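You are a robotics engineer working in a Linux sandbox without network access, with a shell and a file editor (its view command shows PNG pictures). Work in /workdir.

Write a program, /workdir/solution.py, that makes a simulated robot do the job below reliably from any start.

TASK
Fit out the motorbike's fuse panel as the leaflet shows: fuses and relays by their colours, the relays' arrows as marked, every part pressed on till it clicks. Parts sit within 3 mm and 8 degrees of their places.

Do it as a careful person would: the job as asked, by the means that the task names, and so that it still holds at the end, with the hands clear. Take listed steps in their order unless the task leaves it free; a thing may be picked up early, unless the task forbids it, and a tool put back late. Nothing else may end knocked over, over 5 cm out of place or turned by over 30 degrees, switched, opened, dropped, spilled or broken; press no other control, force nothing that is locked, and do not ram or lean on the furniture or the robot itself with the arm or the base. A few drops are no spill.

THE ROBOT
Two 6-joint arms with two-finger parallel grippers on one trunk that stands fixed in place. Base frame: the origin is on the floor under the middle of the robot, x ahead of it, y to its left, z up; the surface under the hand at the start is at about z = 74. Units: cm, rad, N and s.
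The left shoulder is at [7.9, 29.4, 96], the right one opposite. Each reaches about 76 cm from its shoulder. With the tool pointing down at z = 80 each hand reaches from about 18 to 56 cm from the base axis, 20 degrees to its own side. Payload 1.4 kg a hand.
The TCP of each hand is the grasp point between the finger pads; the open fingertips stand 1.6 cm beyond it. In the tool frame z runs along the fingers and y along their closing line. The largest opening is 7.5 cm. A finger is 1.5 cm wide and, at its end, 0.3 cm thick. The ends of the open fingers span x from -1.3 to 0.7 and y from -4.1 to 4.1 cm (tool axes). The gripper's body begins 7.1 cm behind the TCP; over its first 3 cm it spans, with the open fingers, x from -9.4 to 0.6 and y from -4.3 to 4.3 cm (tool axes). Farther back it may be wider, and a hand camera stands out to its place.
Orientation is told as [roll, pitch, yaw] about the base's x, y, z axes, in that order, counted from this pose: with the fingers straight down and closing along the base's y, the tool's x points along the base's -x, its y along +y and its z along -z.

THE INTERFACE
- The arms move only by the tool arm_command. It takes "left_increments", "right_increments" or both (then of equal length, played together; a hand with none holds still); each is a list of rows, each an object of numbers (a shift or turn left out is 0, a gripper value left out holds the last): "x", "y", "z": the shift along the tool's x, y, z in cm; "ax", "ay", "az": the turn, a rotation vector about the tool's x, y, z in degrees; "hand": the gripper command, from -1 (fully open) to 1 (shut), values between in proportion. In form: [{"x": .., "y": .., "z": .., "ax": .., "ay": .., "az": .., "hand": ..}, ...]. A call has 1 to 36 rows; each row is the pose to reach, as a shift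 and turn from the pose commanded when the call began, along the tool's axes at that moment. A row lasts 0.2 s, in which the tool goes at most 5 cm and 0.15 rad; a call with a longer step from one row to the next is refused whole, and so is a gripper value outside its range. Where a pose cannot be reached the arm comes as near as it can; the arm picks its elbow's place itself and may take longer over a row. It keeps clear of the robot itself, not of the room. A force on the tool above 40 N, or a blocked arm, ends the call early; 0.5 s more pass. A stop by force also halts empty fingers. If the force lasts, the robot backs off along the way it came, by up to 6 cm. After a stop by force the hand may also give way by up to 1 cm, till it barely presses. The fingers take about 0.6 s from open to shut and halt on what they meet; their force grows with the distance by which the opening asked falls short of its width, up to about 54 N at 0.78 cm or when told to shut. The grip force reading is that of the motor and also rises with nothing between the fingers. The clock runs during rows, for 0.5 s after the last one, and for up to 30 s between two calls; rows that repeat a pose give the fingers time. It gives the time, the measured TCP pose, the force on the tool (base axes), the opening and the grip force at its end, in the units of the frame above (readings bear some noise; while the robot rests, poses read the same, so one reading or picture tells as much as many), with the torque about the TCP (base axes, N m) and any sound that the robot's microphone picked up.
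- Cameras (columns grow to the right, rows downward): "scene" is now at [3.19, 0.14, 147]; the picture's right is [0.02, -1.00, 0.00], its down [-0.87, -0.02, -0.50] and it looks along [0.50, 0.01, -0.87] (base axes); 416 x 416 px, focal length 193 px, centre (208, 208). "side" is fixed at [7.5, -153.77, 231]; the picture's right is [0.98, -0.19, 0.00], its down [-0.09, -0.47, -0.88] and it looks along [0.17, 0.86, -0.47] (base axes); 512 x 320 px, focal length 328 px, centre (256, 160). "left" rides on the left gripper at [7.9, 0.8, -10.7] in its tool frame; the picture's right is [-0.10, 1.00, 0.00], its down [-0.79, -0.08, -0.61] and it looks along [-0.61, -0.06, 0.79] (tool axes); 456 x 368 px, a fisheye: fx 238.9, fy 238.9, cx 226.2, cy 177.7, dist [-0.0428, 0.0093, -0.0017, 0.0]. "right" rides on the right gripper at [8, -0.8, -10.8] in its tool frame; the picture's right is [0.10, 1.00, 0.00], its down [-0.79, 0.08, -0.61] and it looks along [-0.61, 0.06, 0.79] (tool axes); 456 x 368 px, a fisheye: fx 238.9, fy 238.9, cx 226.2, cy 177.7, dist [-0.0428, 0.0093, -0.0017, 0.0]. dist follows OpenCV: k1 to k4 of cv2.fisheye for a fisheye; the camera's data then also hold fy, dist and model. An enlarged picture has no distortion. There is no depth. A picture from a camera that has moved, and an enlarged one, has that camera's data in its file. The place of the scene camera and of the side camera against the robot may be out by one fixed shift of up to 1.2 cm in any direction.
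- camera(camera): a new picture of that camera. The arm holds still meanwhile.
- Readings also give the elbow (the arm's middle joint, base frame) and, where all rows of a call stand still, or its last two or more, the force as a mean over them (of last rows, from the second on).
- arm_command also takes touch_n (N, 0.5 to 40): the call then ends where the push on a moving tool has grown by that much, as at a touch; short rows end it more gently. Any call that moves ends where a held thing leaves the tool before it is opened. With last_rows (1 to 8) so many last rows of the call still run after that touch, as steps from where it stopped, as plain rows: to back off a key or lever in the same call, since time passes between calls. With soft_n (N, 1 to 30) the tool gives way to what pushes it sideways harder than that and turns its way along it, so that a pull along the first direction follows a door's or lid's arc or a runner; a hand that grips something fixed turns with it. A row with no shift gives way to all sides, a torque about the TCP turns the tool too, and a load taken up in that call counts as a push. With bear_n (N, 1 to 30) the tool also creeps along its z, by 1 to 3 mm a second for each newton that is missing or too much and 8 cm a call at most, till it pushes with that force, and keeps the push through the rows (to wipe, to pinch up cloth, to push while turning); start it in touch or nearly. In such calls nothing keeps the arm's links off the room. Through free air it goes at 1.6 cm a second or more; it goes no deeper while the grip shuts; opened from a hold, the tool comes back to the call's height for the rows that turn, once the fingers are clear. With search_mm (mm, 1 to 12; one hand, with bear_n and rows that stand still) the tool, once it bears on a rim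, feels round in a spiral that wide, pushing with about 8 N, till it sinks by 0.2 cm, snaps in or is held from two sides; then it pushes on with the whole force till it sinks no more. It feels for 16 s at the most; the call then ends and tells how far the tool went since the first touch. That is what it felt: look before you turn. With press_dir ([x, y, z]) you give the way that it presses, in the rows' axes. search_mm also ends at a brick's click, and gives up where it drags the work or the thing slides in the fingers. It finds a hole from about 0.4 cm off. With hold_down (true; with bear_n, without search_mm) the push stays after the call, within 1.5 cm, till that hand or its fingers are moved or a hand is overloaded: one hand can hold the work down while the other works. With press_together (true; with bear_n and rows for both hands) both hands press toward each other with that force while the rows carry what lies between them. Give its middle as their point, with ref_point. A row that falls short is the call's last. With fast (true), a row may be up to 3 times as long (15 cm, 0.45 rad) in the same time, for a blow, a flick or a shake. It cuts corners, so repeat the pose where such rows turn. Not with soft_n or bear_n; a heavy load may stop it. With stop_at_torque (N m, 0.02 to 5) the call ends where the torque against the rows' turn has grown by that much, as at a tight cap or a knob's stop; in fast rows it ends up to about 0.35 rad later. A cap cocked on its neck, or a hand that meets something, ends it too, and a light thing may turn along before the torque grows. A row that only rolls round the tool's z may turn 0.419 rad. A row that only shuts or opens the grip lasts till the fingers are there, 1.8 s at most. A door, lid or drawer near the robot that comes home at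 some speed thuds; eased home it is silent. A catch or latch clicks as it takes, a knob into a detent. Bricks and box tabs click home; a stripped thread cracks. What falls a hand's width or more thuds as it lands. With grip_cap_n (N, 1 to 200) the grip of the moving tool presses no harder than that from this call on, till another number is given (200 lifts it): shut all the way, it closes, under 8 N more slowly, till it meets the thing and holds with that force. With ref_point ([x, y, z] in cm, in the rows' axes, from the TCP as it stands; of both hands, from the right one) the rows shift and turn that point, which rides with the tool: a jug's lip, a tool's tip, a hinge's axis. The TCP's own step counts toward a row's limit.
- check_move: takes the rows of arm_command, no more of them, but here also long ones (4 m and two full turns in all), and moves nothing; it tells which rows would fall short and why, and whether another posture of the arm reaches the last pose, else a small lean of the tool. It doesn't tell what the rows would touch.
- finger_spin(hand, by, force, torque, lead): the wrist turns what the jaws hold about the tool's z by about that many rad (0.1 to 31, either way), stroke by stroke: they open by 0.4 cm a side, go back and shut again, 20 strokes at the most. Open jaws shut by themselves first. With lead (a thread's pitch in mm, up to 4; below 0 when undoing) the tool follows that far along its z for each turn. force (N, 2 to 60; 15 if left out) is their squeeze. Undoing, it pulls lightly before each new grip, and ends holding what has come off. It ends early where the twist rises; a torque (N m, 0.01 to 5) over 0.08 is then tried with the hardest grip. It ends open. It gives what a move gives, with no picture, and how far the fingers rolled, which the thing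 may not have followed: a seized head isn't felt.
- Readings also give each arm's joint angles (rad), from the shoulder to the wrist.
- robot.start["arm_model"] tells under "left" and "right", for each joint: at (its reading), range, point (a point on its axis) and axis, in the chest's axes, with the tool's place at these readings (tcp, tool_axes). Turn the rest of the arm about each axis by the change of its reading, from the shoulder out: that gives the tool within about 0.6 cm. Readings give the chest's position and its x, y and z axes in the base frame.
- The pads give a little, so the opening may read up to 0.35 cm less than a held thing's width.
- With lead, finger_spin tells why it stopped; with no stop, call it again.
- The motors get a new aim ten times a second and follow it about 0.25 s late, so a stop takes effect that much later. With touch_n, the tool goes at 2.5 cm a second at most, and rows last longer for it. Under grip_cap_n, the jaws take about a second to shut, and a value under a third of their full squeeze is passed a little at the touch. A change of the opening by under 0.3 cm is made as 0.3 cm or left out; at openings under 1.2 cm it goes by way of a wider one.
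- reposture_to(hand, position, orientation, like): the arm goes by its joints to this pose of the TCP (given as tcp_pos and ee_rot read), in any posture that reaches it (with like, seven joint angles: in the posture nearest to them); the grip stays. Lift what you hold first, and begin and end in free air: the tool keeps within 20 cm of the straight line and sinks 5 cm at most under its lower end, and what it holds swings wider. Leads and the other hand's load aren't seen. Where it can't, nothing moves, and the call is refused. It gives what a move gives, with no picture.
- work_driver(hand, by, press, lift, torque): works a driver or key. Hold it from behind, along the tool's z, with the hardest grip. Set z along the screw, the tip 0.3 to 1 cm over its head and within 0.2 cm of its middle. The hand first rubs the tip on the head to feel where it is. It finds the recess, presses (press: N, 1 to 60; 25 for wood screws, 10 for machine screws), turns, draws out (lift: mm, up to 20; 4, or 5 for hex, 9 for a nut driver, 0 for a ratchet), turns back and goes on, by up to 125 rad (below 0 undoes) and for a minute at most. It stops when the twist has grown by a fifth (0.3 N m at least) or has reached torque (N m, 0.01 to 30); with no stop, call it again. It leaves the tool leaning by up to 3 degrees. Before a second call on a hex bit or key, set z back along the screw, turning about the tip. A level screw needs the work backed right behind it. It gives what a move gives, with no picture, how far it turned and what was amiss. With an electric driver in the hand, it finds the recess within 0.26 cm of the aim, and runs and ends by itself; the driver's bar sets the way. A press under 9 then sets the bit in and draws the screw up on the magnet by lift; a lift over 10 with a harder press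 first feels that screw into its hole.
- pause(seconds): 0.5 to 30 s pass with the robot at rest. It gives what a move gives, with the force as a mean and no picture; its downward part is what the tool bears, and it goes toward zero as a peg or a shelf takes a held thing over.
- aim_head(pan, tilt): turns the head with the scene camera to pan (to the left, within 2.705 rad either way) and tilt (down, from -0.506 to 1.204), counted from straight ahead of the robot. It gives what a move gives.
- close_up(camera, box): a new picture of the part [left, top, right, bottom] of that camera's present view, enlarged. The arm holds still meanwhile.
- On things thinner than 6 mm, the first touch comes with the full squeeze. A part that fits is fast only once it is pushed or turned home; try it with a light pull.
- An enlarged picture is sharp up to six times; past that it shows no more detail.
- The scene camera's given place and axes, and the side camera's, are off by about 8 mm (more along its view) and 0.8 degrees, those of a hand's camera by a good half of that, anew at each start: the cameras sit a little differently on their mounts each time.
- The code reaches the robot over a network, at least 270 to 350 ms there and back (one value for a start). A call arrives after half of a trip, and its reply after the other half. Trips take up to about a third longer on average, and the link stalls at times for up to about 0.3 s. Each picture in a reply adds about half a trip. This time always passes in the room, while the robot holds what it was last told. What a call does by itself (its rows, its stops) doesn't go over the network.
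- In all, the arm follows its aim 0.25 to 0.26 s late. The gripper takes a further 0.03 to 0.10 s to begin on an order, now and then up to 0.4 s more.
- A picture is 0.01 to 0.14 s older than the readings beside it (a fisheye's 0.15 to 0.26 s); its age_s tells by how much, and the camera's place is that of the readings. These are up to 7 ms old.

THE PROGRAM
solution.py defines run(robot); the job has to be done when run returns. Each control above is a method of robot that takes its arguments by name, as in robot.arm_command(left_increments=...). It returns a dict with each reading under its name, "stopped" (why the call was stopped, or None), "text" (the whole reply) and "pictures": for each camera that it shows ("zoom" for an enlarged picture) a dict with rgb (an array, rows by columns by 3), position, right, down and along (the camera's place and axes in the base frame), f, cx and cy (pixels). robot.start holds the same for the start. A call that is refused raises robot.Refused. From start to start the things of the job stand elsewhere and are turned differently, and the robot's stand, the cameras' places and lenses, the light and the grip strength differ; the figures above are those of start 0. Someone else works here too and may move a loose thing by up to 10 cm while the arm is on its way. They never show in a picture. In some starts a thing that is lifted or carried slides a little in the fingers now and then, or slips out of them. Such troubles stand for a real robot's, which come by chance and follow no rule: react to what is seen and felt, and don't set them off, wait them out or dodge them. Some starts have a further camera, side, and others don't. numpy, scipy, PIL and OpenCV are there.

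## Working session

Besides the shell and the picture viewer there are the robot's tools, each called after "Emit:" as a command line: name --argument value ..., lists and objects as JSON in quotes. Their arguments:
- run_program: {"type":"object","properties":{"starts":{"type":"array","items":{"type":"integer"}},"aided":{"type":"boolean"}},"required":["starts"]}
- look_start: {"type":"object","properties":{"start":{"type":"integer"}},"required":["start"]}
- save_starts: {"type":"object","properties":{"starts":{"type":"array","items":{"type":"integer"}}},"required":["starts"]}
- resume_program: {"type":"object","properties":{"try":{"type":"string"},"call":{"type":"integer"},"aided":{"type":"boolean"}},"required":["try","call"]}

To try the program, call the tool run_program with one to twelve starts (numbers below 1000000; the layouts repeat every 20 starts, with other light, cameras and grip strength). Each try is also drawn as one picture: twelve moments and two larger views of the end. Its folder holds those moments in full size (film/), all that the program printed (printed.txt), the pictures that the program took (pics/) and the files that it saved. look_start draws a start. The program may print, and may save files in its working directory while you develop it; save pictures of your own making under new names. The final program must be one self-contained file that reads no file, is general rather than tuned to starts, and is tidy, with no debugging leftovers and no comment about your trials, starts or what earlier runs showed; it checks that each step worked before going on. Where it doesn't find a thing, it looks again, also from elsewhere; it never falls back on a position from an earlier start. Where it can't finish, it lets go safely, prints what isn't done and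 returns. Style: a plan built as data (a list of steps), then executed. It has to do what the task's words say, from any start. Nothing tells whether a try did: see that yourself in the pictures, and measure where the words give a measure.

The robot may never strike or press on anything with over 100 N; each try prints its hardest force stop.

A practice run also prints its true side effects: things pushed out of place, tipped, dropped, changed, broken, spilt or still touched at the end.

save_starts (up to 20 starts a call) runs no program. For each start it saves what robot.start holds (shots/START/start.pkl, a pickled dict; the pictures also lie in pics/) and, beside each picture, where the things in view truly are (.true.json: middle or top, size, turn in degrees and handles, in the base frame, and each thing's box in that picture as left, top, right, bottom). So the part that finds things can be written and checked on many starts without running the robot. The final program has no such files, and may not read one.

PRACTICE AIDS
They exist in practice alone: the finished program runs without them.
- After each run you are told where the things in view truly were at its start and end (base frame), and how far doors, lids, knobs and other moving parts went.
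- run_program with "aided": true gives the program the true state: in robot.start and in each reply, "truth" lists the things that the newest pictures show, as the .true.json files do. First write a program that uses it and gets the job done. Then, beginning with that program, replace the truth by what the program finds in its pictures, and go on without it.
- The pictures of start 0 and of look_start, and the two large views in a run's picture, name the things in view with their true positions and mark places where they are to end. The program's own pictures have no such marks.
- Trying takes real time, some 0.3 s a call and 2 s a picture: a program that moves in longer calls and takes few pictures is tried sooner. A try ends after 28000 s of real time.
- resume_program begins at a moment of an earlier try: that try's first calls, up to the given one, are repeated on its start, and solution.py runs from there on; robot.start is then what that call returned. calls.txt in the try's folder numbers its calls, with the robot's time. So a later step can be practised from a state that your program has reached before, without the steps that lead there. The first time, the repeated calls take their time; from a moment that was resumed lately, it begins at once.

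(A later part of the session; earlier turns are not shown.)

View /tmp/m.png

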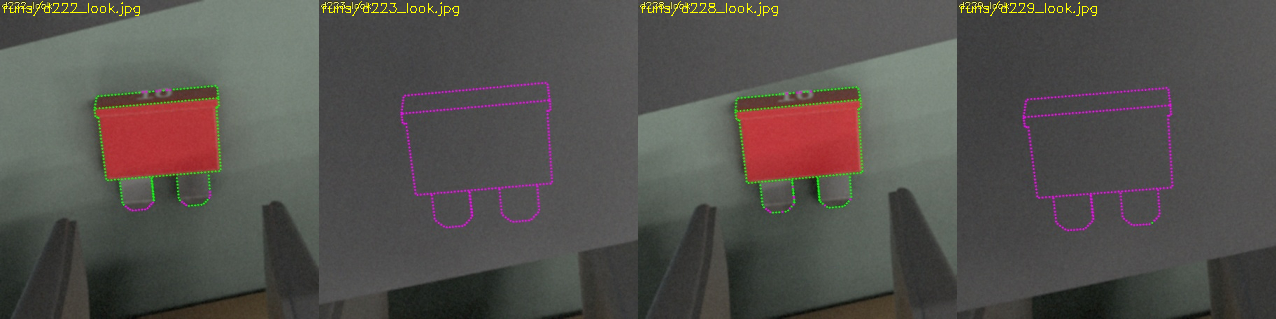

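```bash
cd /workdir && ls && wc -l src/* && cat src/g_bench.py && cat src/h_survey.py
```

```text
__pycache__
build.py
cover0.txt
dev.py
e1.py
ed.py
hooks.py
kin.py
lastpics.py
lg.sh
lib.py
mont.py
mv.py
offline.py
p_fric.py
p_fric2.py
picks.py
pics
picsat.py
presses.py
runs
shots
solution.py
src
src_031
src_039
start0
sumrun.py
t_all.py
t_cal.py
t_cal2.py
t_can.py
t_can2.py
t_can3.py
t_depth.py
t_fdim.py
t_fing.py
t_fing2.py
t_flip.py
t_flip2.py
t_fuse.py
t_panel.py
t_parts.py
t_plan.py
t_real.py
t_seen.py
t_survey.py
t_swell.py
t_two.py
t_why.py
t_z.py
truth.py
vis.py
x_cal.py
x_fric.py
x_order.py
x_phys.py
x_press.py
x_res.py
x_see.py
x_spike.py
x_t.py
x_tip.py
x_wrist.py
    96 src/a_geom.py
   113 src/b_shape.py
   280 src/c_vision.py
   114 src/d_models.py
   277 src/e_arm.py
   189 src/f_parts.py
   146 src/g_bench.py
   286 src/h_survey.py
   258 src/i_plan.py
   399 src/j_skills.py
    26 src/k_run.py
  2184 total
# ---------------------------------------------------------------- the bench as the cameras find it

TABLE_HEIGHT = 74
TABLE = Shape([box((0, 0, -10), (300, 300, 20), 'hidden')])
SHELF = Shape([box((4.5, 0, 84.5), (25, 88, 5), 'hidden'), box((-2, 0, 120), (14, 14, 66), 'hidden')])


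def balance(view, T):
    """The gains that make the panel's white and grey fittings neutral."""
    rgb, solid, _ = view.patches(PANEL, T, 120)
    grey = np.median(rgb[np.isin(PANEL.paint[solid], (PAINT['grey'], PAINT['white']))], 0)
    return grey.mean() / grey


class Bench:
    """Knows where the robot, the panel and the loose things are."""

    def __init__(self, robot):
        self.link = Link(robot)
        self.arms = [Arm(self.link, 'left'), Arm(self.link, 'right')]
        self.parts = make_parts()
        self.ground = [(TABLE, shift((TABLE_HEIGHT + 10) * EZ)), (SHELF, np.eye(4))]
        self.fixtures, self.head, self.lens, self.gains = {}, None, None, 1.0
        self.rng = np.random.default_rng(0)

    def other(self, arm):
        return self.arms[arm is self.arms[0]]

    def things(self, arm=None, but=None, nor=None):
        """What an arm has to keep clear of, or with no arm named all that is on the table, but for up to two parts."""
        parts = [p for p in self.parts.values()
                 if p.belief and p not in (but, nor) and (not p.hand or arm and p.hand is not arm)]
        return (self.ground + list(self.fixtures.values())
                + [(p.shape, p.pose) for p in parts] + (self.other(arm).things() if arm else []))

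    def go(self, arm, T):
        """Take a hand to a pose by a clear way."""
        q, margin = arm.reach(T)
        if margin < 0:
            raise Trouble(f'the {arm.name} arm cannot reach its aim')
        arm.follow(arm.route(q, self.things(arm)), 2.5 if arm.held else 4.0)

    def park(self, *arms):
        for arm in arms:
            q = joints(shift((20, 26 * arm.side, 5)) @ aimed(50 * arm.side))
            if np.abs(arm.q - q).max() > 0.15:
                arm.follow(arm.route(q, self.things(arm)), 2.5 if arm.held else 4.0)

    def overview(self, points):
        """The head camera's view of some points, put together from close-ups."""
        X = apply(inv(self.head), points)
        u = np.clip(X[:, :2] / X[:, 2:] * self.lens['f'] + (self.lens['cx'], self.lens['cy']), 0, len(self.lens['rgb']))
        lo, hi = u.min(0), u.max(0)
        width, height = hi - lo
        count = int(np.ceil(width / height - 0.3))
        half = max(height / 2, width / count / 2) + 1
        centres = np.linspace(lo[0] + half, hi[0] - half, count) if count > 1 else [lo[0] + width / 2]
        pictures = [self.link.close_up('scene', (x, lo[1] + height / 2), half) for x in centres]
        views = [View(picture, self.head, self.gains) for picture in pictures]
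        whole = views[0]
        for view in views[1:]:
            scale = whole.f / view.f
            place = np.c_[np.eye(2) * scale, whole.c - view.c * scale]
            size = np.array([int(place[0, 2] + view.size[0] * scale), whole.size[1]])
            rgb = cv2.warpAffine(view.rgb, place, size.tolist(), borderMode=cv2.BORDER_REPLICATE)
            rgb[:, :whole.size[0] - 2] = whole.rgb[:, :-2]
            whole = whole.but(rgb=rgb, size=size)
        return whole

    def find_panel(self):
        """Find the panel with the head camera and make its frame the world's."""
        self.park(*self.arms)
        for pan, tilt, centre in ((0.08, 1.0, (50, 7)), (0.4, 1.0, (45, 30)), (-0.3, 1.0, (45, -18))):
            self.link.call('aim_head', pan=pan, tilt=tilt)
            self.lens = self.link.call('camera', camera='scene')['pictures']['scene']
            self.head, around = camera_pose(self.lens), shift((*centre, TABLE_HEIGHT))
            view = self.overview(apply(around, level(SQUARE * 28, 0)))
            doubt = spread((5, 5, 1.2), (1, 1, 6))
            guesses = candidates(view, PANEL, around @ turn(EZ, np.arange(-24, 25, 6)), 20, 3, 80)
            T = max((Fit(view, PANEL, T, doubt, 8) for _, T in guesses), key=lambda fit: fit.score).T
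            view = self.overview(apply(T, PANEL.points))
            fit = best_fit(view, PANEL, T, doubt, 1.0)
            log('panel', fit.score, deg(fit.T)); show('panel', view, (PANEL, fit.T))  # dbg
            if fit.score > 0.4:
                self.gains, world = balance(view, fit.T), inv(fit.T)
                self.head = world @ self.head
                self.ground = [(TABLE, np.eye(4)), (SHELF, world), (PANEL, np.eye(4))]
                for arm in self.arms:
                    arm.base = world @ arm.shoulder
                return
        raise Trouble('the fuse panel is not in view')

    def sight_panel(self, arm, radius):
        """Fit the panel in a picture of a hand's camera and let the arm learn from it."""
        view = arm.view(PANEL.middle, 12 + radius / 2, self.things(arm)[3:])
        doubt = spread(radius, 1.5 * radius)
        guesses = candidates(view, PANEL, turn(EZ, radius * np.array([-1.2, 0, 1.2])), radius, 2, 90)
        fits = [Fit(view, PANEL, T, doubt, 26, spacing=9) for _, T in [*guesses, (0, np.eye(4))]]
        fit = max(fits, key=lambda fit: fit.score)
        log('sight', arm.name, np.array([f.score for f in fits]), deg(fit.T)); show('sight', view, (PANEL, fit.T))  # dbg
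        if fit.score > 0.45:
            if not arm.sightings:
                arm.gains = balance(view, fit.T)
            arm.learn(view, fit)

    def sight_fingers(self, arm):
        """Find where the hand's camera sits against its fingers."""
        belief = Belief(np.eye(4), spread(0.5, 0.6, arm.mount))
        for width, radius in ((5.0, 1.2), (1.5, 0.5)):
            arm.grip(width)
            view = arm.view(apply(arm.pose, (-1.5, 0, -1)), 5).but(camera=arm.eye, screens=[])
            belief, fit = belief.after(view, fingers_shape(arm.width), radius, 0.01, 0.1)
            log('fingers', arm.name, fit.score, deg(belief.T)); show('fingers', view, (fingers_shape(arm.width), fit.T))  # dbg
            if fit.score < 0.3:
                return False
        arm.eye = inv(belief.T) @ arm.eye
        arm.errors[18:] = untwist(belief.T)
        return True

    def calibrate(self, arm):
        """Learn an arm's errors from pictures of its fingers and of the panel."""
        self.park(self.other(arm))
        rng = np.random.default_rng(1)
        turns = aimed(rng.uniform(-130, 130, 1500), rng.uniform(0, 75, 1500), rng.uniform(-180, 180, 1500))
        poses = arm.standpoints(PANEL.middle, 27, turns, 0.35)
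        q, margin = arm.reach(poses)
        q = q[(margin > 0.15) & (poses[:, 2, 3] > 13) & ((poses @ arm.eye)[:, 2, 2] < -0.55)]
        q = q[arm.room(q, [(shape, shift(4 * EZ - 3 * EX) @ T) for shape, T in self.things(arm)]) > 2.5]
        chosen = [q[np.argmax((arm.frames(q)[:, 6] @ arm.eye)[:, 2, 3])]]
        while len(chosen) < 8:
            chosen.append(q[np.argmax(norm((q[:, None] - chosen) * (2, 2, 1.5, 1, 1, 0.6), axis=2).min(1))])
        for spot in ((-12, 8 * arm.side, 16), (-16, 20, 16), (-10, -14, 18), (-16, 0, 22)):
            self.go(arm, shift(spot) @ aimed(-20 * arm.side, 15, -25 * arm.side))
            if self.sight_fingers(arm):
                break
        else:
            raise Trouble(f'the {arm.name} camera does not make out its fingers')
        while chosen:
            q = chosen.pop(np.argmin(np.abs(arm.q - chosen).max(1)) if arm.sightings else 0)
            arm.follow(arm.route(q, self.things(arm)))
            self.link.call('pause', seconds=0.5)
            self.sight_panel(arm, (5.0, 3.0, 2.0)[min(len(arm.sightings), 2)])
        if len(arm.sightings) < 5:
            raise Trouble(f'the {arm.name} camera does not make out the panel')


# ---------------------------------------------------------------- finding the loose things

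WORK_AREA = level(SQUARE * (26, 37) + (-1, 7), 0)
LOOKALIKES = {'white relay': ['flasher can'], 'flasher can': ['white relay']}
UPRIGHT = spread((1.5, 1.5, 0.25), (0.5, 0.5, 8))


def greenness(view):
    """How much each pixel has the table's colour."""
    green = chroma(view.rgb) @ HUE[PAINT['green']]
    u = view.project(level(np.mgrid[-22:14, -24:30].reshape(2, -1).T, 0)).round().astype(int)
    x, y = u[((u >= 0) & (u < view.size)).all(1)].T
    return smooth(green / max(np.percentile(green[y, x], 75) if len(x) else 0, 0.02), 0.3, 0.75)


def find_leaflet(view):
    """The leaflet's pose, by the line along which its white foot meets the table."""
    light = view.rgb.mean(2) / np.median(view.rgb)
    green = greenness(view)
    cues = view.but(rgb=np.dstack([green, (1 - green) * smooth(light, 0.9, 1.3)]).astype(np.float32))
    poses = (shift(np.arange(9, 30, 0.15)[:, None, None] * EX) @ turn(EZ, np.arange(-30, 30, 0.7))).reshape(-1, 4, 4)
    along = np.arange(-32, 32.5, 0.5)
    table, paper = (cues.sample(view.project(apply(poses, along[:, None] * EY + 0.4 * way))) for way in (-EX, EZ))
    foot = (table[..., 0] - table[..., 1]).clip(0) * paper[..., 1]
    best = foot.sum(1).argmax()
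    sums = np.convolve(foot[best], np.ones(int(4 * LEAFLET.high[1])), 'same')
    log('leaflet', sums.max(), deg(poses[best]), along[sums.argmax()])  # dbg
    return poses[best] @ shift(along[sums.argmax()] * EY)


def first_hits(view, u, things):
    """The point on some things that each pixel shows, and its paint."""
    eye, rays = view.camera[:3, 3], view.ray(u) @ view.camera[:3, :3].T
    depth, paint = np.full(len(u), 200.0), np.zeros(len(u), int)
    for shape, T in things:
        far, solid, _ = shape.cast(apply(inv(T), eye), rays @ T[:3, :3])
        depth, paint = np.minimum(depth, far), np.where(far < depth, shape.paint[solid], paint)
    return eye + rays * depth[:, None], paint


def unexplained(view, paint):
    """A view of how much each pixel looks like a paint where no known thing would."""
    c, light = chroma(view.rgb), view.rgb.mean(2) / np.median(view.rgb.mean(2))
    grid = np.mgrid[:view.size[1]:2, :view.size[0]:2][::-1].transpose(1, 2, 0)
    known = first_hits(view, grid.reshape(-1, 2), view.screens[2:])[1].reshape(grid.shape[:2])

    def showing(*paints):
        return cv2.resize(cv2.dilate(np.isin(known, paints).astype(np.uint8), np.ones((3, 3))), view.size.tolist())

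    if paint in VIVID:
        cue = smooth(c @ HUE[paint], 0.08, 0.18) * ((c @ HUE[VIVID].T).argmax(2) == VIVID.index(paint))
        cue *= 1 - showing(paint, PAINT['hidden'])
    else:
        green, table = greenness(view), np.zeros(light.shape, np.uint8)
        surely = cv2.erode((green > 0.9).astype(np.uint8), np.ones((9, 9)))
        outline = cv2.convexHull(cv2.findNonZero(surely)) if surely.any() else view.size * (SQUARE > 0)
        cv2.fillConvexPoly(table, outline, 1)
        cue = table * (1 - green) * (1 - smooth(norm(c, axis=2), 0.06, 0.12)) * smooth(light, 0.3, 1.3)
        cue *= np.where(showing(PAINT['dark']), smooth(light, 0.9, 1.3), 1)
        cue *= 1 - showing(*(PAINT[name] for name in ('white', 'grey', 'metal', 'hidden')))
    cv2.imwrite('/tmp/cue%d.png' % paint, 255 * cue) if VERBOSE else 0  # dbg
    return view.but(rgb=np.dstack([cue] * 3).astype(np.float32))


def likely_places(cues, shape, count):
    """The points at which the strongest patches of a shape's size would lie."""
    size = min(shape.span, 3) * cues.f / cues.camera[2, 3] / 2.5
    blob = cv2.GaussianBlur(cues.rgb[..., 0], (0, 0), size)
    y, x = np.nonzero((blob == cv2.dilate(blob, np.ones((int(3 * size) | 1,) * 2))) & (blob > 0.04))
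    X = first_hits(cues, np.c_[x, y][np.argsort(-blob[y, x])], cues.screens)[0]
    sight = X - cues.camera[:3, 3]
    X += sight / sight[:, 2:] * (shape.high - shape.low).min() / 2
    return X[(X[:, 2] < 8) & (np.abs(X[:, :2] - (-1, 9)) < (28, 40)).all(1)][:count]


class Surveyor(Bench):
    """Keeps track of the fixtures and the parts with the head camera, and with the hands' where that fails."""

    def screened(self, view, arm=None, but=None):
        """A view of the head or of an arm, with all known things but a part as its screens."""
        arms = self.other(arm).things() + arm.things()[:2] if arm else self.arms[0].things() + self.arms[1].things()
        return view.but(screens=self.things(but=but) + arms)

    def find_fixtures(self, view):
        self.fixtures['leaflet'] = LEAFLET, find_leaflet(view)
        for name, (shape, around, radius) in FIXTURES.items():
            old = self.fixtures.pop(name, None)
            clear = self.screened(view)
            if not old or recognise(clear, shape, [(0, old[1])], spread(0.1, 0.5))[0] < 0.35:
                middle, turns = shift((*around, 0)), turn(EZ, np.arange(-45, 46, 3))
                guesses = candidates(clear, shape, middle @ turns, radius, 4, 4 * shape.span + 30)
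                score, T = recognise(clear, shape, guesses + [(0, middle)], UPRIGHT)
                log('fixture', name, score, deg(T))  # dbg
                old = (shape, shift(-T[2, 3] * EZ) @ T) if score > 0.2 else old
            if old:
                self.fixtures[name] = old

    def sunk(self, part, poses):
        """How far a part at some poses reaches into the fixed things. The stands have pockets for blades and plugs."""
        points = np.vstack([part.corners, (part.corners + part.shape.middle) / 2])
        pairs = (points, self.ground), (points[points[:, 2] >= 0], self.fixtures.values())
        return -np.minimum(*(clearance(apply(poses, X), np.zeros(len(X)), things, 0.1) for X, things in pairs))

    def match(self, view, part, guesses, doubt):
        """The best score and pose of a part from some candidates, each drawn toward the camera out of fixed things."""
        found = []
        for guess in guesses:
            score, T = recognise(view, part.shape, [guess], doubt)
            poses = shift(np.arange(0, 6, 0.2)[:, None] * unit(view.camera[:3, 3] - apply(T, part.shape.middle))) @ T
            depth = self.sunk(part, poses)
            if depth[0] > 0.6:
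                score, T = recognise(view, part.shape, [(0, poses[np.argmax(depth < 0.2)])], doubt / 10)
            found.append((score, T))
        return max(found, key=lambda f: f[0])

    def spot(self, view, part, least, arm=None):
        """Search a view for a part, believe a match that scores more than the least, and give the score to beat.

        A place counts for less if it is on top of the panel, or if the part has been looked for there in vain.
        """
        view, doubt = self.screened(view, arm, part), spread(0.6, 10, shift(part.shape.middle))
        cues = unexplained(view, part.shape.paint[0])
        for X in likely_places(cues, part.shape, 5):
            guesses = candidates(view, part.shape, part.lying(X, range(0, 360, 18)), 0.5 + part.shape.span / 2, 3, 40)
            score, T = self.match(view, part, guesses, doubt)
            cover = cues.patches(part.shape, T)[0].mean() if score else 0
            doubts = [X[2] > TOP] + [norm(X - place) < 2.5 for place in part.missed_at]
            score *= smooth(cover, 0, 0.4) * 0.6 ** sum(doubts)
            log('  place', part.name, X, score, cover, T[:3, 2]) if VERBOSE and score > .05 else 0  # dbg
            if score > least:
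                least, part.belief = score, Belief(T, doubt)
        log('spot', part.name, least, part.middle if part.belief else None)  # dbg
        return least

    def survey(self, wanted=None):
        """Bring what is known of the loose things up to date with the head camera."""
        self.park(*self.arms)
        view = self.overview(WORK_AREA)
        self.find_fixtures(view)
        loose = [part for part in self.parts.values() if not part.seated and not part.hand]
        for part in [part for part in loose if part.belief]:
            doubt = spread(0.25, 2, shift(part.shape.middle))
            if recognise(self.screened(view, but=part), part.shape, [(0, part.pose)], doubt)[0] <= 0.3:
                part.belief = None
        loose.sort(key=lambda part: (part.shape.paint[0] not in VIVID, part.round, -part.shape.span))
        for least, part in itertools.product((0.5, 0.12), loose):
            if not part.belief:
                self.spot(view, part, 0.12 if part is wanted else least)
        show('survey', view, *self.things()[3:], gains=self.gains)  # dbg

    def stand(self, X, arms, toward=EZ, distances=(17, 22, 28), but=None, beside=None):
        """Bring one of the arms to where its camera sees a point, from about one of the given directions.

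        The other arm is parked, unless the view is taken beside it.
        """
        turns = aimed(*(self.rng.uniform(lo, hi, 2500) for lo, hi in ((-150, 150), (0, 85), (-180, 180))))
        options, others = [], beside.things() if beside else []
        for arm, distance in itertools.product(arms, distances):
            poses = arm.standpoints(X, distance, turns)
            q, margin = arm.reach(poses)
            eyes = (poses @ arm.eye)[:, :3, 3]
            astray = norm(unit(eyes - X)[:, None] - unit(toward).reshape(-1, 3), axis=2).min(1)
            cost = (6 * astray ** 2 + shortfall(margin, 0.08, 0.4) + distance / 7 + 0.25 * np.abs(q - arm.q).max(1)
                    + 0.6 * poses[:, 2, 2] + norm(X[:2] - arm.base[:2, 3]) / 15)
            i = np.argsort(cost)[:min(300, np.isfinite(cost).sum())]
            cost[i] += shortfall(arm.room(q[i], self.things() + others), 2.0, 3.0)
            cost[i] += 4 * blocked(X, unit(eyes[i] - X), distance, self.things(but=but) + others)
            options += [(cost[k], arm, poses[k]) for k in i if np.isfinite(cost[k])]
        if not options:
            raise Trouble('no hand can get a view')
        _, arm, T = min(options, key=lambda option: option[0])
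        if not beside:
            self.park(self.other(arm))
        self.go(arm, T)
        self.link.call('pause', seconds=0.5)
        return arm

    def locate(self, part):
        """Find a part with the head camera, or else with the hands' cameras from above and behind what may hide it."""
        self.survey(part)
        best = 1.0 if part.belief else 0.15
        for x, y in ((8, 14), (8, -12), (-16, -8), (-4, 0), (-12, 18), (-10, 36)):
            if best > 0.45:
                return
            X = np.array([x, y, 0.0]) + self.rng.uniform(-2, 2, 3) * (1, 1, 0)
            arm = self.stand(X, self.arms, EZ + 0.15 * EX, (32, 38))
            view = arm.view(X, 15)
            best = self.spot(view, part, best, arm)
            show('search', view, *self.things()[3:])  # dbg
        if not part.belief:
            raise Trouble(f'the {part.name} is nowhere to be seen')

    def examine(self, part):
        """Look closely at a part and at what is near it, from two or three sides, to learn how they lie."""
        X = part.middle
        arm = self.stand(X, self.arms, but=part)
        views = [arm.view(X, part.shape.span + 2, self.things(arm, part)[2:])]
        score, T = self.identify(views[0], part, X, 1.8, 0.6)
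        show('examine', views[0], (part.shape, T))  # dbg
        for rival in [self.parts[name] for name in LOOKALIKES.get(part.name, ())]:
            if score < 0.7 and not rival.seated:
                other, S = self.identify(views[0].but(screens=self.things(arm, part, rival)[2:]), rival, X, 1.8, 0.6)
                if other > max(score, 0.4):
                    score, rival.belief = 0, Belief(S, spread(0.6, 5))
        if score > 0.2:
            part.belief, part.arrow = Belief(T, spread(0.6, 5)), None if part.arrow is None else np.zeros(4)
            part.read_arrow(views[0])
            self.examine_neighbours(arm, part)
            score = self.confirm(arm, part, views)
        if score < max(0.45 - 0.03 * len(part.missed_at), 0.3):
            self.lose(part)

    @staticmethod
    def lose(part):
        part.missed_at.append(part.middle)
        part.belief = None
        raise Trouble(f'the {part.name} is not where it was seen')

    def confirm(self, arm, part, views):
        """Take views from other sides till they agree on how a part lies, and tell how well they do."""
        guesses, top = [(part.pose, views[0])], part.pose[:3, 2]
        side = top if not part.arrow_known and abs(top[2]) < 0.8 else (part.middle - views[0].camera[:3, 3]) * (1, 1, 0)
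        for sides in (unit(side), np.outer((1, -1), np.cross(EZ, unit(side)))):
            self.stand(part.middle, [arm], sides + 1.2 * EZ, but=part)
            views.append(arm.view(part.middle, part.shape.span + 1.5, self.things(arm, part)[2:]))
            guesses.append((self.identify(views[-1], part, part.middle, 1.0, 0.6)[1], views[-1]))
            trials = [consensus([own] + [view for view in views if view is not own], part.shape, T @ over)
                      for T, own in guesses for over in part.flips]
            trials = [(score * smooth(-self.sunk(part, belief.T), -1.0, -0.4), length, belief)
                      for score, length, belief in trials]
            score, _, part.belief = max(trials, key=lambda trial: (trial[0] - 0.3) * trial[1])
            part.arrow = None if part.arrow is None else np.zeros(4)
            for view in views:
                part.read_arrow(view)
            log('confirm', part.name, np.array([t[0] for t in trials]), part.middle, part.pose[:3, 2]); show('confirm', views[-1], (part.shape, part.pose))  # dbg
            if score > 0.55:
                break
        return score

    def identify(self, view, part, X, radius, enough):
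        """The score and pose of a part near a point: lying in one of its ways or, if none fits enough, leaning."""
        doubt = spread(0.8, 11, shift(part.shape.middle))
        best = self.match(view, part, candidates(view, part.shape, part.lying(X, range(0, 360, 12)), radius, 8), doubt)
        log('identify', part.name, best[0], best[1][:3, 2])  # dbg
        if best[0] < enough:
            leaning = part.lying(X, [0], pose(Rotation.random(1200, np.random.default_rng(3)).as_matrix()))
            other = self.match(view, part, candidates(view, part.shape, leaning, radius, 12), doubt)
            log('  leaning', other[0], other[1][:3, 2])  # dbg
            best = other if other[0] > best[0] + 0.03 else best
        score, T = best
        sight, lowest = apply(T, part.shape.middle) - view.camera[:3, 3], apply(T, part.corners)[:, 2].min()
        return score, shift(-sight * lowest / sight[2] * (lowest < 0.45)) @ T

    def examine_neighbours(self, arm, part):
        X, reach = part.middle[None], [part.shape.span + 5]
        stands = [name for name in FIXTURES if name in self.fixtures
                  and self.fixtures[name][0].gap(apply(inv(self.fixtures[name][1]), X), reach) < reach]
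        parts = [p for p in self.parts.values() if p.belief and not p.seated and p is not part
                 and p.shape.gap(apply(inv(p.pose), X), reach) < reach]
        if stands or parts:
            view = arm.view(part.middle, reach[0] + 4)
            for other in parts:
                clear = view.but(screens=view.screens + self.things(arm, other)[2:])
                score, T = self.identify(clear, other, other.middle, 1.2, 0.4)
                other.belief = Belief(T, spread(0.6, 5)) if score > 0.25 else other.belief
            for name in stands:
                shape, T = self.fixtures.pop(name)
                fit = best_fit(self.screened(view, arm), shape, T, spread((0.4, 0.4, 0.03), (0.1, 0.1, 1.5)), 0.6)
                log('stand', name, fit.score, deg(inv(T) @ fit.T))  # dbg
                self.fixtures[name] = shape, fit.T if fit.score > 0.35 else T
            show('neighbours', view, *self.things()[3:])  # dbg

    def look(self, arm, part, radius, doubt=0.12):
        """Check with a hand's camera that a part lies where it is believed to, and refine that belief."""
        view = arm.view(part.middle, part.shape.span + radius + 0.4, self.things(arm, part)[2:])
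        prior = part.belief.moved(more=spread(doubt, 0.6, shift(part.shape.middle)))
        belief, fit = prior.after(view, part.shape, radius, 0.04)
        log('look', part.name, fit.score, int(fit.length), agreement(view, part.shape, fit.T), apply(belief.T, part.shape.middle), deg(inv(part.belief.T) @ belief.T)); show('look', view, (part.shape, fit.T))  # dbg
        if fit.length < 120:
            return
        if fit.score * agreement(view, part.shape, fit.T) < 0.2:
            self.lose(part)
        part.belief = belief
        part.read_arrow(view)
```

```bash
cd /workdir && cat src/i_plan.py && cat build.py && cat x_res.py && ls runs/047_start81 | head -50
```

```text
# ---------------------------------------------------------------- choosing grasps and where the hands meet

def leaning(poses):
    """By how many degrees the fingers point away from straight down."""
    return np.degrees(np.arccos(-poses[..., 2, 2].clip(-1, 1)))


def jitter(rng, *counts):
    """Sets of random steps in six numbers, each set beginning with no step at all."""
    return rng.normal(size=(*counts, 6)) * (np.arange(counts[-1]) > 0)[:, None]


def by_width(widths, measure):
    """Apply measure(width, indices) to the grasps of each opening."""
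    out = np.zeros(len(widths))
    for width in np.unique(widths):
        i = np.flatnonzero(widths == width)
        out[i] = measure(width, i)
    return out


def apart(hold, poses, widths, lenient=0.0):
    """The cost of a second hand's being at each of some grasps beside a hold, both opening a little.

    Hands that close along the same line need more room, since one could shut on the other's fingers.
    """
    _, G, width, _ = hold

    def gap(balls, T, other):
        hand = [(fingers_shape(other, PLAY), np.eye(4)), (WRIST, np.eye(4))]
        return clearance(apply(T, balls[:, :3]), balls[:, 3], hand, 0.7)

    def measure(other, i):
        T = inv(G) @ poses[i]
        out = gap(hand_balls(other, PLAY, 0.5), T, width)
        free = out > 0
        out[free] = np.minimum(out[free], gap(hand_balls(width, PLAY, 0.5), inv(T[free]), other))
        return out

    poses, widths = np.array(poses), np.array(widths)
    wrists = apply(inv(G) @ poses, (-4.4, 0, -12))
    out, i = np.full(len(poses), -1.0), np.flatnonzero(norm(wrists - (-4.4, 0, -12), axis=1) > 8)
    out[i] = by_width(widths[i], lambda other, k: measure(other, i[k]))
    return 1.2 + 4 * shortfall(out + lenient - 0.25 * (poses[:, :3, 1] @ G[:3, 1]) ** 2, 0.12, 0.45)


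class Planner(Surveyor):
    """Works out by which hands and grasps a part gets from where it is to its seat."""

    def stance(self, arm, poses, widths, things, away, least, floor):
        """The cost of the hand's being at each pose with its fingers nearly shut, and of its way out by away."""
        (q, margin), (back, margin2) = arm.reach(poses), arm.reach(away)
        cost = 1.5 * shortfall(np.minimum(margin, margin2), 0.05, 0.4)
        for angles, others, lo, hi in ((q, things[:1], floor, floor + 0.1), (q, things[1:], least, 1.0),
                                       ((2 * q + back) / 3, things[1:], least, 0), (back, things[1:], 0.4, 0)):
            i = np.flatnonzero(np.isfinite(cost))
            gap = by_width(widths[i], lambda width, k: arm.room(angles[i[k]], others, hand_balls(width, 0, 0.5)))
            cost[i] += 1.5 * shortfall(gap, lo, max(hi, lo + 1e-3))
        return cost

    def picking(self, arm, part, grasps, widths, costs):
        """The cost of picking a part up by each of some grasps. Each grasp that has failed makes for more caution."""
        poses, caution = part.pose @ grasps, min(len(part.attempts), 2)
        lean = leaning(poses)
        cost = np.where(lean < 55, (lean / (22 if part.thin else 35)) ** 2 + costs * (1 + part.thin), np.inf)
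        i = np.flatnonzero(np.isfinite(cost))
        cost[i] += self.stance(arm, poses[i], widths[i], self.things(but=part), poses[i] @ part.before(grasps[i], 2.5),
                               0.2 + 0.15 * caution, (-0.15 if part.thin else 0.3) + part.table)
        return (cost + self.misgivings(arm, part, poses)) * (1 + caution / 2)

    def misgivings(self, arm, part, poses):
        """The cost of poses for picking that leave the camera no sight of the part, or are like one that has failed."""
        eyes = (poses @ shift(-1.5 * EZ) @ arm.eye)[:, :3, 3]
        return (2.0 * blocked(part.middle, unit(eyes - part.middle), 12, self.things(but=part)[2:])
                + sum(3 * smooth(degrees_between(T, poses), 40, 10) for T in part.attempts))

    def awkward(self, part):
        """A hold that gets a part out of a tight place, with less room and the fingers askew if need be, or None."""
        g, things, options = part.grasps, self.things(but=part), []
        below = (0.45 if part.thin else 0.2) - part.table
        for arm in self.arms:
            ways = g.ways
            for size in (1, 1, 0.7, 0.5, 0.3, 0.15, 0):
                G, widths, cost = g.at(ways)
                poses = part.pose @ G
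                (q, margin), (back, margin2) = arm.reach(poses), arm.reach(poses @ part.before(G, 2.5))
                slack = 5 * np.minimum(margin, margin2) - 0.1
                cost = cost * (1 + part.thin) + (leaning(poses) / 40) ** 2 + np.where(leaning(poses) < 70, 0, np.inf)
                cost += self.misgivings(arm, part, poses)
                i = np.argsort(cost - 20 * np.minimum(slack, 0.2))[:700]
                opening = np.ceil(5 * part.opening(G[i]) - 0.4) / 5
                for angles, others, more in ((q, things[:1], below), (q, things[1:], 0),
                                             ((2 * q + back) / 3, things[1:], 0.05), (back, things[1:], -0.1)):
                    gap = by_width(opening, lambda width, k: arm.room(angles[i[k]], others, hand_balls(width, 0, 0.3)))
                    slack[i] = np.minimum(slack[i], gap + more - 9 * (opening > OPENING - 0.6))
                cost += 20 * np.clip(0.45 - slack, 0, 0.5) ** 2 - 20 * np.minimum(slack - 0.05, 0)
                i = i[np.argsort(cost[i])][:25]
                ways = (ways[i, None] + jitter(self.rng, 25, 24) * size * (0, 10, 0.1, 0.1, 7, 7)).reshape(-1, 6)
            k = i[0]
            log('awkward', arm.name, cost[k], slack[k], ways[0], leaning(poses[k]))  # dbg
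            options += [(cost[k], Hold(arm, G[k], widths[k], None))] if slack[k] > 0 and np.isfinite(cost[k]) else []
        return min(options, key=lambda option: option[0], default=(0, None))[1]

    def placing(self, arm, part, grasps, widths, least=0.3):
        """The cost of seating a part that is held by each of some grasps, and the best of its twins for that.

        A fuse that is pinched by its narrow sides tips over when it is pressed.
        """
        lean = leaning(grasps)
        i = np.flatnonzero(lean < 50)
        costs = np.full((len(part.twins), len(grasps)), np.inf)
        for cost, twin in zip(costs, part.twins):
            poses = part.seat @ twin @ grasps[i]
            cost[i] = (lean[i] / 25) ** 2 + self.stance(arm, poses, widths[i], self.things(but=part),
                                                        shift((part.entry + 4) * EZ) @ poses, least, 0) / 2
        return costs.min(0) + 6 * part.thin * grasps[:, 0, 1] ** 2, part.twins[costs.argmin(0)]

    def placing_as_held(self, part):
        arm, G, width, _ = part.hold
        costs, twins = self.placing(arm, part, G[None], np.array([width]), 0.05)
        return costs[0], twins[0]

    def resting(self, part):
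        """A pose of the tool that lays a held part on a free stretch of the table, from where it can be fitted."""
        arm, count = part.hand, 6000
        places = self.rng.uniform((-20, -20, 0), (12, 30, 0), (count, 3))
        rests = self.rng.choice(part.rests, count) @ self.rng.choice(part.twins, count)
        poses = shift(places) @ turn(EZ, self.rng.uniform(0, 360, count)) @ rests @ shift(-part.shape.middle)
        corners, poses = apply(poses, part.corners), poses @ inv(part.belief.T)
        balls = hand_balls(arm.width + 2 * PLAY, 0, 0.5)
        lowest, hand = corners[..., 2].min(1), (apply(poses, balls[:, :3])[..., 2] - balls[:, 3]).min(1) - 0.1
        lift = shift(-np.minimum(lowest, hand)[:, None] * EZ)
        poses, corners, drop = lift @ poses, apply(lift, corners), np.maximum(lowest - hand, 0)
        cost = (shortfall(1.5 - drop, 0, 1.5) + drop + (np.abs(rests[:, 2, 2]) > 0.5) + poses[:, 2, 2]
                + 2 * shortfall(clearance(corners, np.zeros(corners.shape[1]), self.things()[1:], 4), 1, 4)
                + norm(places - (-10, 0, 0), axis=1) / 15 + shortfall(arm.reach(poses)[1], 0.05, 0.3))
        i = np.argsort(cost)[:300]
        cost[i] += self.stance(arm, poses[i], np.full(len(i), arm.width), self.things(),
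                               shift(4 * EZ) @ poses[i], 0.5, -0.1)
        options, held = [], part.belief
        for k in [k for k in i[np.argsort(cost[i])] if np.isfinite(cost[k])][:40:4]:
            part.hand, part.belief = None, held.moved(left=poses[k])
            options.append((cost[k] + min(self.chain(part)[0], 20), k))
            part.hand, part.belief = arm, held
            if options[-1][0] < cost[k] + 6:
                break
        if not options:
            raise Trouble(f'there is no room to lay the {part.name} down')
        log('resting', part.name, np.array(options).T[0], (poses[min(options)[1]] @ held.T)[:3, 2:].T.ravel(), drop[min(options)[1]])  # dbg
        return poses[min(options)[1]]

    def meeting(self, part, hold, following):
        """A pose for a part, low over the table, at which one hand can leave its hold and the other come to its own."""
        rng = np.random.default_rng(part.handlings)
        poses = pose(Rotation.random(5000, rng).as_matrix(), rng.uniform((-18, -14, 10), (-2, 14, 26), (5000, 3)))
        things, giver, taker = self.things(but=part), hold.arm, following.arm
        stops = [(h.arm, h.grasp @ shift(-back * EZ)) for back in (0, 6) for h in (hold, following)]
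        for size in (0.25, 0.12, 0):
            angles, margins = zip(*(arm.reach(poses @ T) for arm, T in stops))
            a, b = angles[:2]
            cost = (shortfall(np.array(margins), 0.06, 0.5).sum(0) + poses[:, 2, 3] / 15
                    + norm(poses[:, :2, 3] - (-11, 2), axis=1) / 25 + 0.1 * np.abs(a - giver.q).max(1))
            i = np.argsort(cost)[:min(60, np.isfinite(cost).sum())]
            for (arm, _), q in zip(stops, angles):
                cost[i] += shortfall(arm.room(q[i], things, hand_balls(3.5)), 2.0, 3.0)
            i = [k for k in i[np.argsort(cost[i])][:12] if np.isfinite(cost[k])
                 and taker.room(b[k], giver.things(a[k])[2:], hand_balls(3.5)) > 1.5
                 and giver.room(a[k], taker.things(b[k])[2:], hand_balls(3.5)) > 1.5]
            if not i:
                return None
            steps = jitter(rng, len(i), 60) * size * (10, 10, 10, 1, 1, 1)
            best, poses = poses[i[0]], (poses[i, None] @ twist(steps)).reshape(-1, 4, 4)
        return best

    def chains(self, part, breadth):
        """Lists of holds that lead to the seat, each with its cost, the cheapest first."""
        g = part.grasps
        last = {arm: self.placing(arm, part, g.poses, g.widths)[0] + 2 * g.costs for arm in self.arms}
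        if part.hand:
            starts, options = [(0.0, part.hold)], [(self.placing_as_held(part)[0], [part.hold])]
        else:
            starts, options = [], []
            for arm in self.arms:
                cost = self.picking(arm, part, g.poses, g.widths, g.costs)
                k = np.argmin(cost + last[arm])
                options.append((cost[k] + last[arm][k], [g.by(arm, k)]))
                starts += [(cost[k], g.by(arm, k)) for k in g.best(cost, 45 * breadth)]
        for arm in self.arms:
            takers = g.best(last[arm], 150 * breadth if part.hand else 40 * breadth)
            options += [(cost + total, [hold, g.by(arm, k)]) for cost, hold in starts if hold.arm is not arm
                        for total, k in self.passes(g, hold, takers, last[arm])]
        if min(cost for cost, _ in options) > 5:
            options += self.detours(g, starts, last, breadth)
        return sorted((option for option in options if np.isfinite(option[0])), key=lambda option: option[0])

    @staticmethod
    def passes(g, hold, takers, ahead):
        """The two best of some grasps to take a part over from a hold, each with its cost and that which lies ahead."""
        cost = ahead[takers] + apart(hold, g.poses[takers], g.widths[takers])
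        return [(cost[k], takers[k]) for k in np.argsort(cost)[:2] if np.isfinite(cost[k])]

    def detours(self, g, starts, last, breadth):
        """Chains in which the other hand holds the part for a while and gives it back."""
        options, middles = [], np.flatnonzero(g.ways[:, 1] % (90 if breadth == 1 else 45) == 0)
        for arm in self.arms:
            sources = [start for start in starts if start[1].arm is arm][:25 * breadth]
            ahead, then = np.full(len(g.poses), np.inf), np.zeros(len(g.poses), int)
            for k in g.best(last[arm], 16 * breadth) if sources else []:
                cost = last[arm][k] + apart(g.by(arm, k), g.poses[middles], g.widths[middles]) + g.costs[middles]
                better = cost < ahead[middles]
                ahead[middles[better]], then[middles[better]] = cost[better], k
            takers = g.best(ahead, 80 * breadth)
            options += [(cost + total, [hold, g.by(self.other(arm), k), g.by(arm, then[k])])
                        for cost, hold in sources for total, k in self.passes(g, hold, takers, ahead)]
        return options

    def polish(self, part, cost, holds):
        """Shift each hold of a chain a little to where it costs the least."""
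        holds = list(holds)
        for size, j in itertools.product((1, 0.7, 0.4), [j for j, hold in enumerate(holds) if hold.way is not None]):
            arm, ways = holds[j].arm, holds[j].way + jitter(self.rng, 50) * size * (0, 8, 0.1, 0.1, 0, 0)
            ways[:, 2] = ways[:, 2].clip(0.3, 0.95)
            G, widths, own = part.grasps.at(ways)
            costs = sum(apart(other, G, widths) for other in holds[max(j - 1, 0):j] + holds[j + 1:j + 2])
            costs = costs + (self.picking(arm, part, G, widths, own) if j == 0 else own if j < len(holds) - 1 else 0)
            if j == len(holds) - 1:
                costs = costs + self.placing(arm, part, G, widths)[0] + 2 * own
            k = costs.argmin()
            if np.isfinite(costs[0]):
                cost, holds[j] = cost + costs[k] - costs[0], Hold(arm, G[k], widths[k], ways[k])
        return cost, holds

    def chain(self, part, breadth=1):
        """The cost and the list of the best holds that lead to the seat and for which the hands can meet."""
        def possible(option):
            return all(self.meeting(part, *pair) is not None for pair in zip(option[1], option[1][1:]))

        found = list(itertools.islice(filter(possible, self.chains(part, breadth)[:14 * breadth]), 3))
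        found = sorted(found + [self.polish(part, *option) for option in found], key=lambda option: option[0])
        cost, holds = next(filter(possible, found), (np.inf, []))
        log('chain', part.name, cost, [(h[0].name, (np.round(h[1][:3, 2], 1) + 0).tolist(), (np.round(h[1][:3, 1], 1) + 0).tolist(), np.round(apply(h[1], (0.11, 0, TIP)), 1).tolist()) for h in holds], [round(float(apart(a, [b.grasp], [b.width])[0]), 1) for a, b in zip(holds, holds[1:])])  # dbg
        return cost, holds

    def holds(self, part):
        """The holds by which to go on with a part; a lone first one if it has to be got into the open.

        There are none if a held part had better be laid down, or a lying one cannot be grasped.
        """
        if part.hand and self.placing_as_held(part)[0] < 4 and part.handlings < 7:
            return [part.hold]
        cost, holds = self.chain(part)
        if cost > 8:
            cost, holds = min((cost, holds), self.chain(part, 3), key=lambda chain: chain[0])
        if part.hand:
            return [] if part.handlings > 4 or cost > 8 + 2 * part.layings else holds
        return holds or [hold for hold in [self.awkward(part)] if hold]


"""build.py [final] [extra.py]: concatenate src/*.py into solution.py (dev: with debug lines and hooks)"""
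import sys,glob,re
final='final' in sys.argv[1:]
extra=[a for a in sys.argv[1:] if a.endswith('.py')]
text=''.join(open(f).read() for f in sorted(glob.glob('/workdir/src/*.py')))
if final:
    text='\n'.join(l for l in text.split('\n') if not l.endswith('# dbg')).rstrip()+'\n'
    open('/workdir/solution.py','w').write(text)
else:
    text+='\n'+open('/workdir/hooks.py').read()
    open('/workdir/lib.py','w').write(text)
    for e in extra: text+='\n'+open(e).read()
    open('/workdir/solution.py','w').write(text)
print(len(text.split('\n')),'lines')

def run(robot):
    b=resumed(robot,'/workdir/runs/045_start65/ck_237_blue_relay.pkl')
    part,arm=b.parts['white relay'],b.arms[0]
    for a in b.arms: a.command=a.read; a.trail=[]
    v,th=unshow('/workdir/runs/045_start65/d085_track.pkl')
    held=th[0][1]@inv(twist(np.array([-.12,.25,-.03,.34/57.3,.7/57.3,2.06/57.3])))
    part.belief=Belief(held, spread((0.12, 0.03, 0.12), (1.0, 3, 1.0), inv(held) @ shift(0.5 * EZ)))
    part.hand,part.width,arm.held=arm,arm.width,part
    dev_run(b,[('fit the white relay',Fitter.fit,('white relay',))])
calls.txt
ck_068_cal.pkl
ck_1004_blue_fuse.pkl
ck_1037_hover_lid.pkl
ck_1052_lid.pkl
ck_162_hover_blue_relay.pkl
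ck_176_blue_relay.pkl
ck_273_hover_white_relay.pkl
ck_288_white_relay.pkl
ck_359_hover_flasher_can.pkl
ck_377_flasher_can.pkl
ck_439_hover_ignition_unit.pkl
ck_454_ignition_unit.pkl
ck_568_hover_yellow_fuse.pkl
ck_588_yellow_fuse.pkl
ck_655_hover_green_fuse.pkl
ck_667_green_fuse.pkl
ck_987_hover_blue_fuse.pkl
d001_panel.jpg
d001_panel.pkl
d002_survey.jpg
d002_survey.pkl
d003_fingers.jpg
d003_fingers.pkl
d004_fingers.jpg
d004_fingers.pkl
d005_sight.jpg
d005_sight.pkl
d006_sight.jpg
d006_sight.pkl
d007_sight.jpg
d007_sight.pkl
d008_sight.jpg
d008_sight.pkl
d009_sight.jpg
d009_sight.pkl
d010_sight.jpg
d010_sight.pkl
d011_sight.jpg
d011_sight.pkl
d012_sight.jpg
d012_sight.pkl
d013_fingers.jpg
d013_fingers.pkl
d014_fingers.jpg
d014_fingers.pkl
d015_sight.jpg
d015_sight.pkl
d016_sight.jpg
d016_sight.pkl
```

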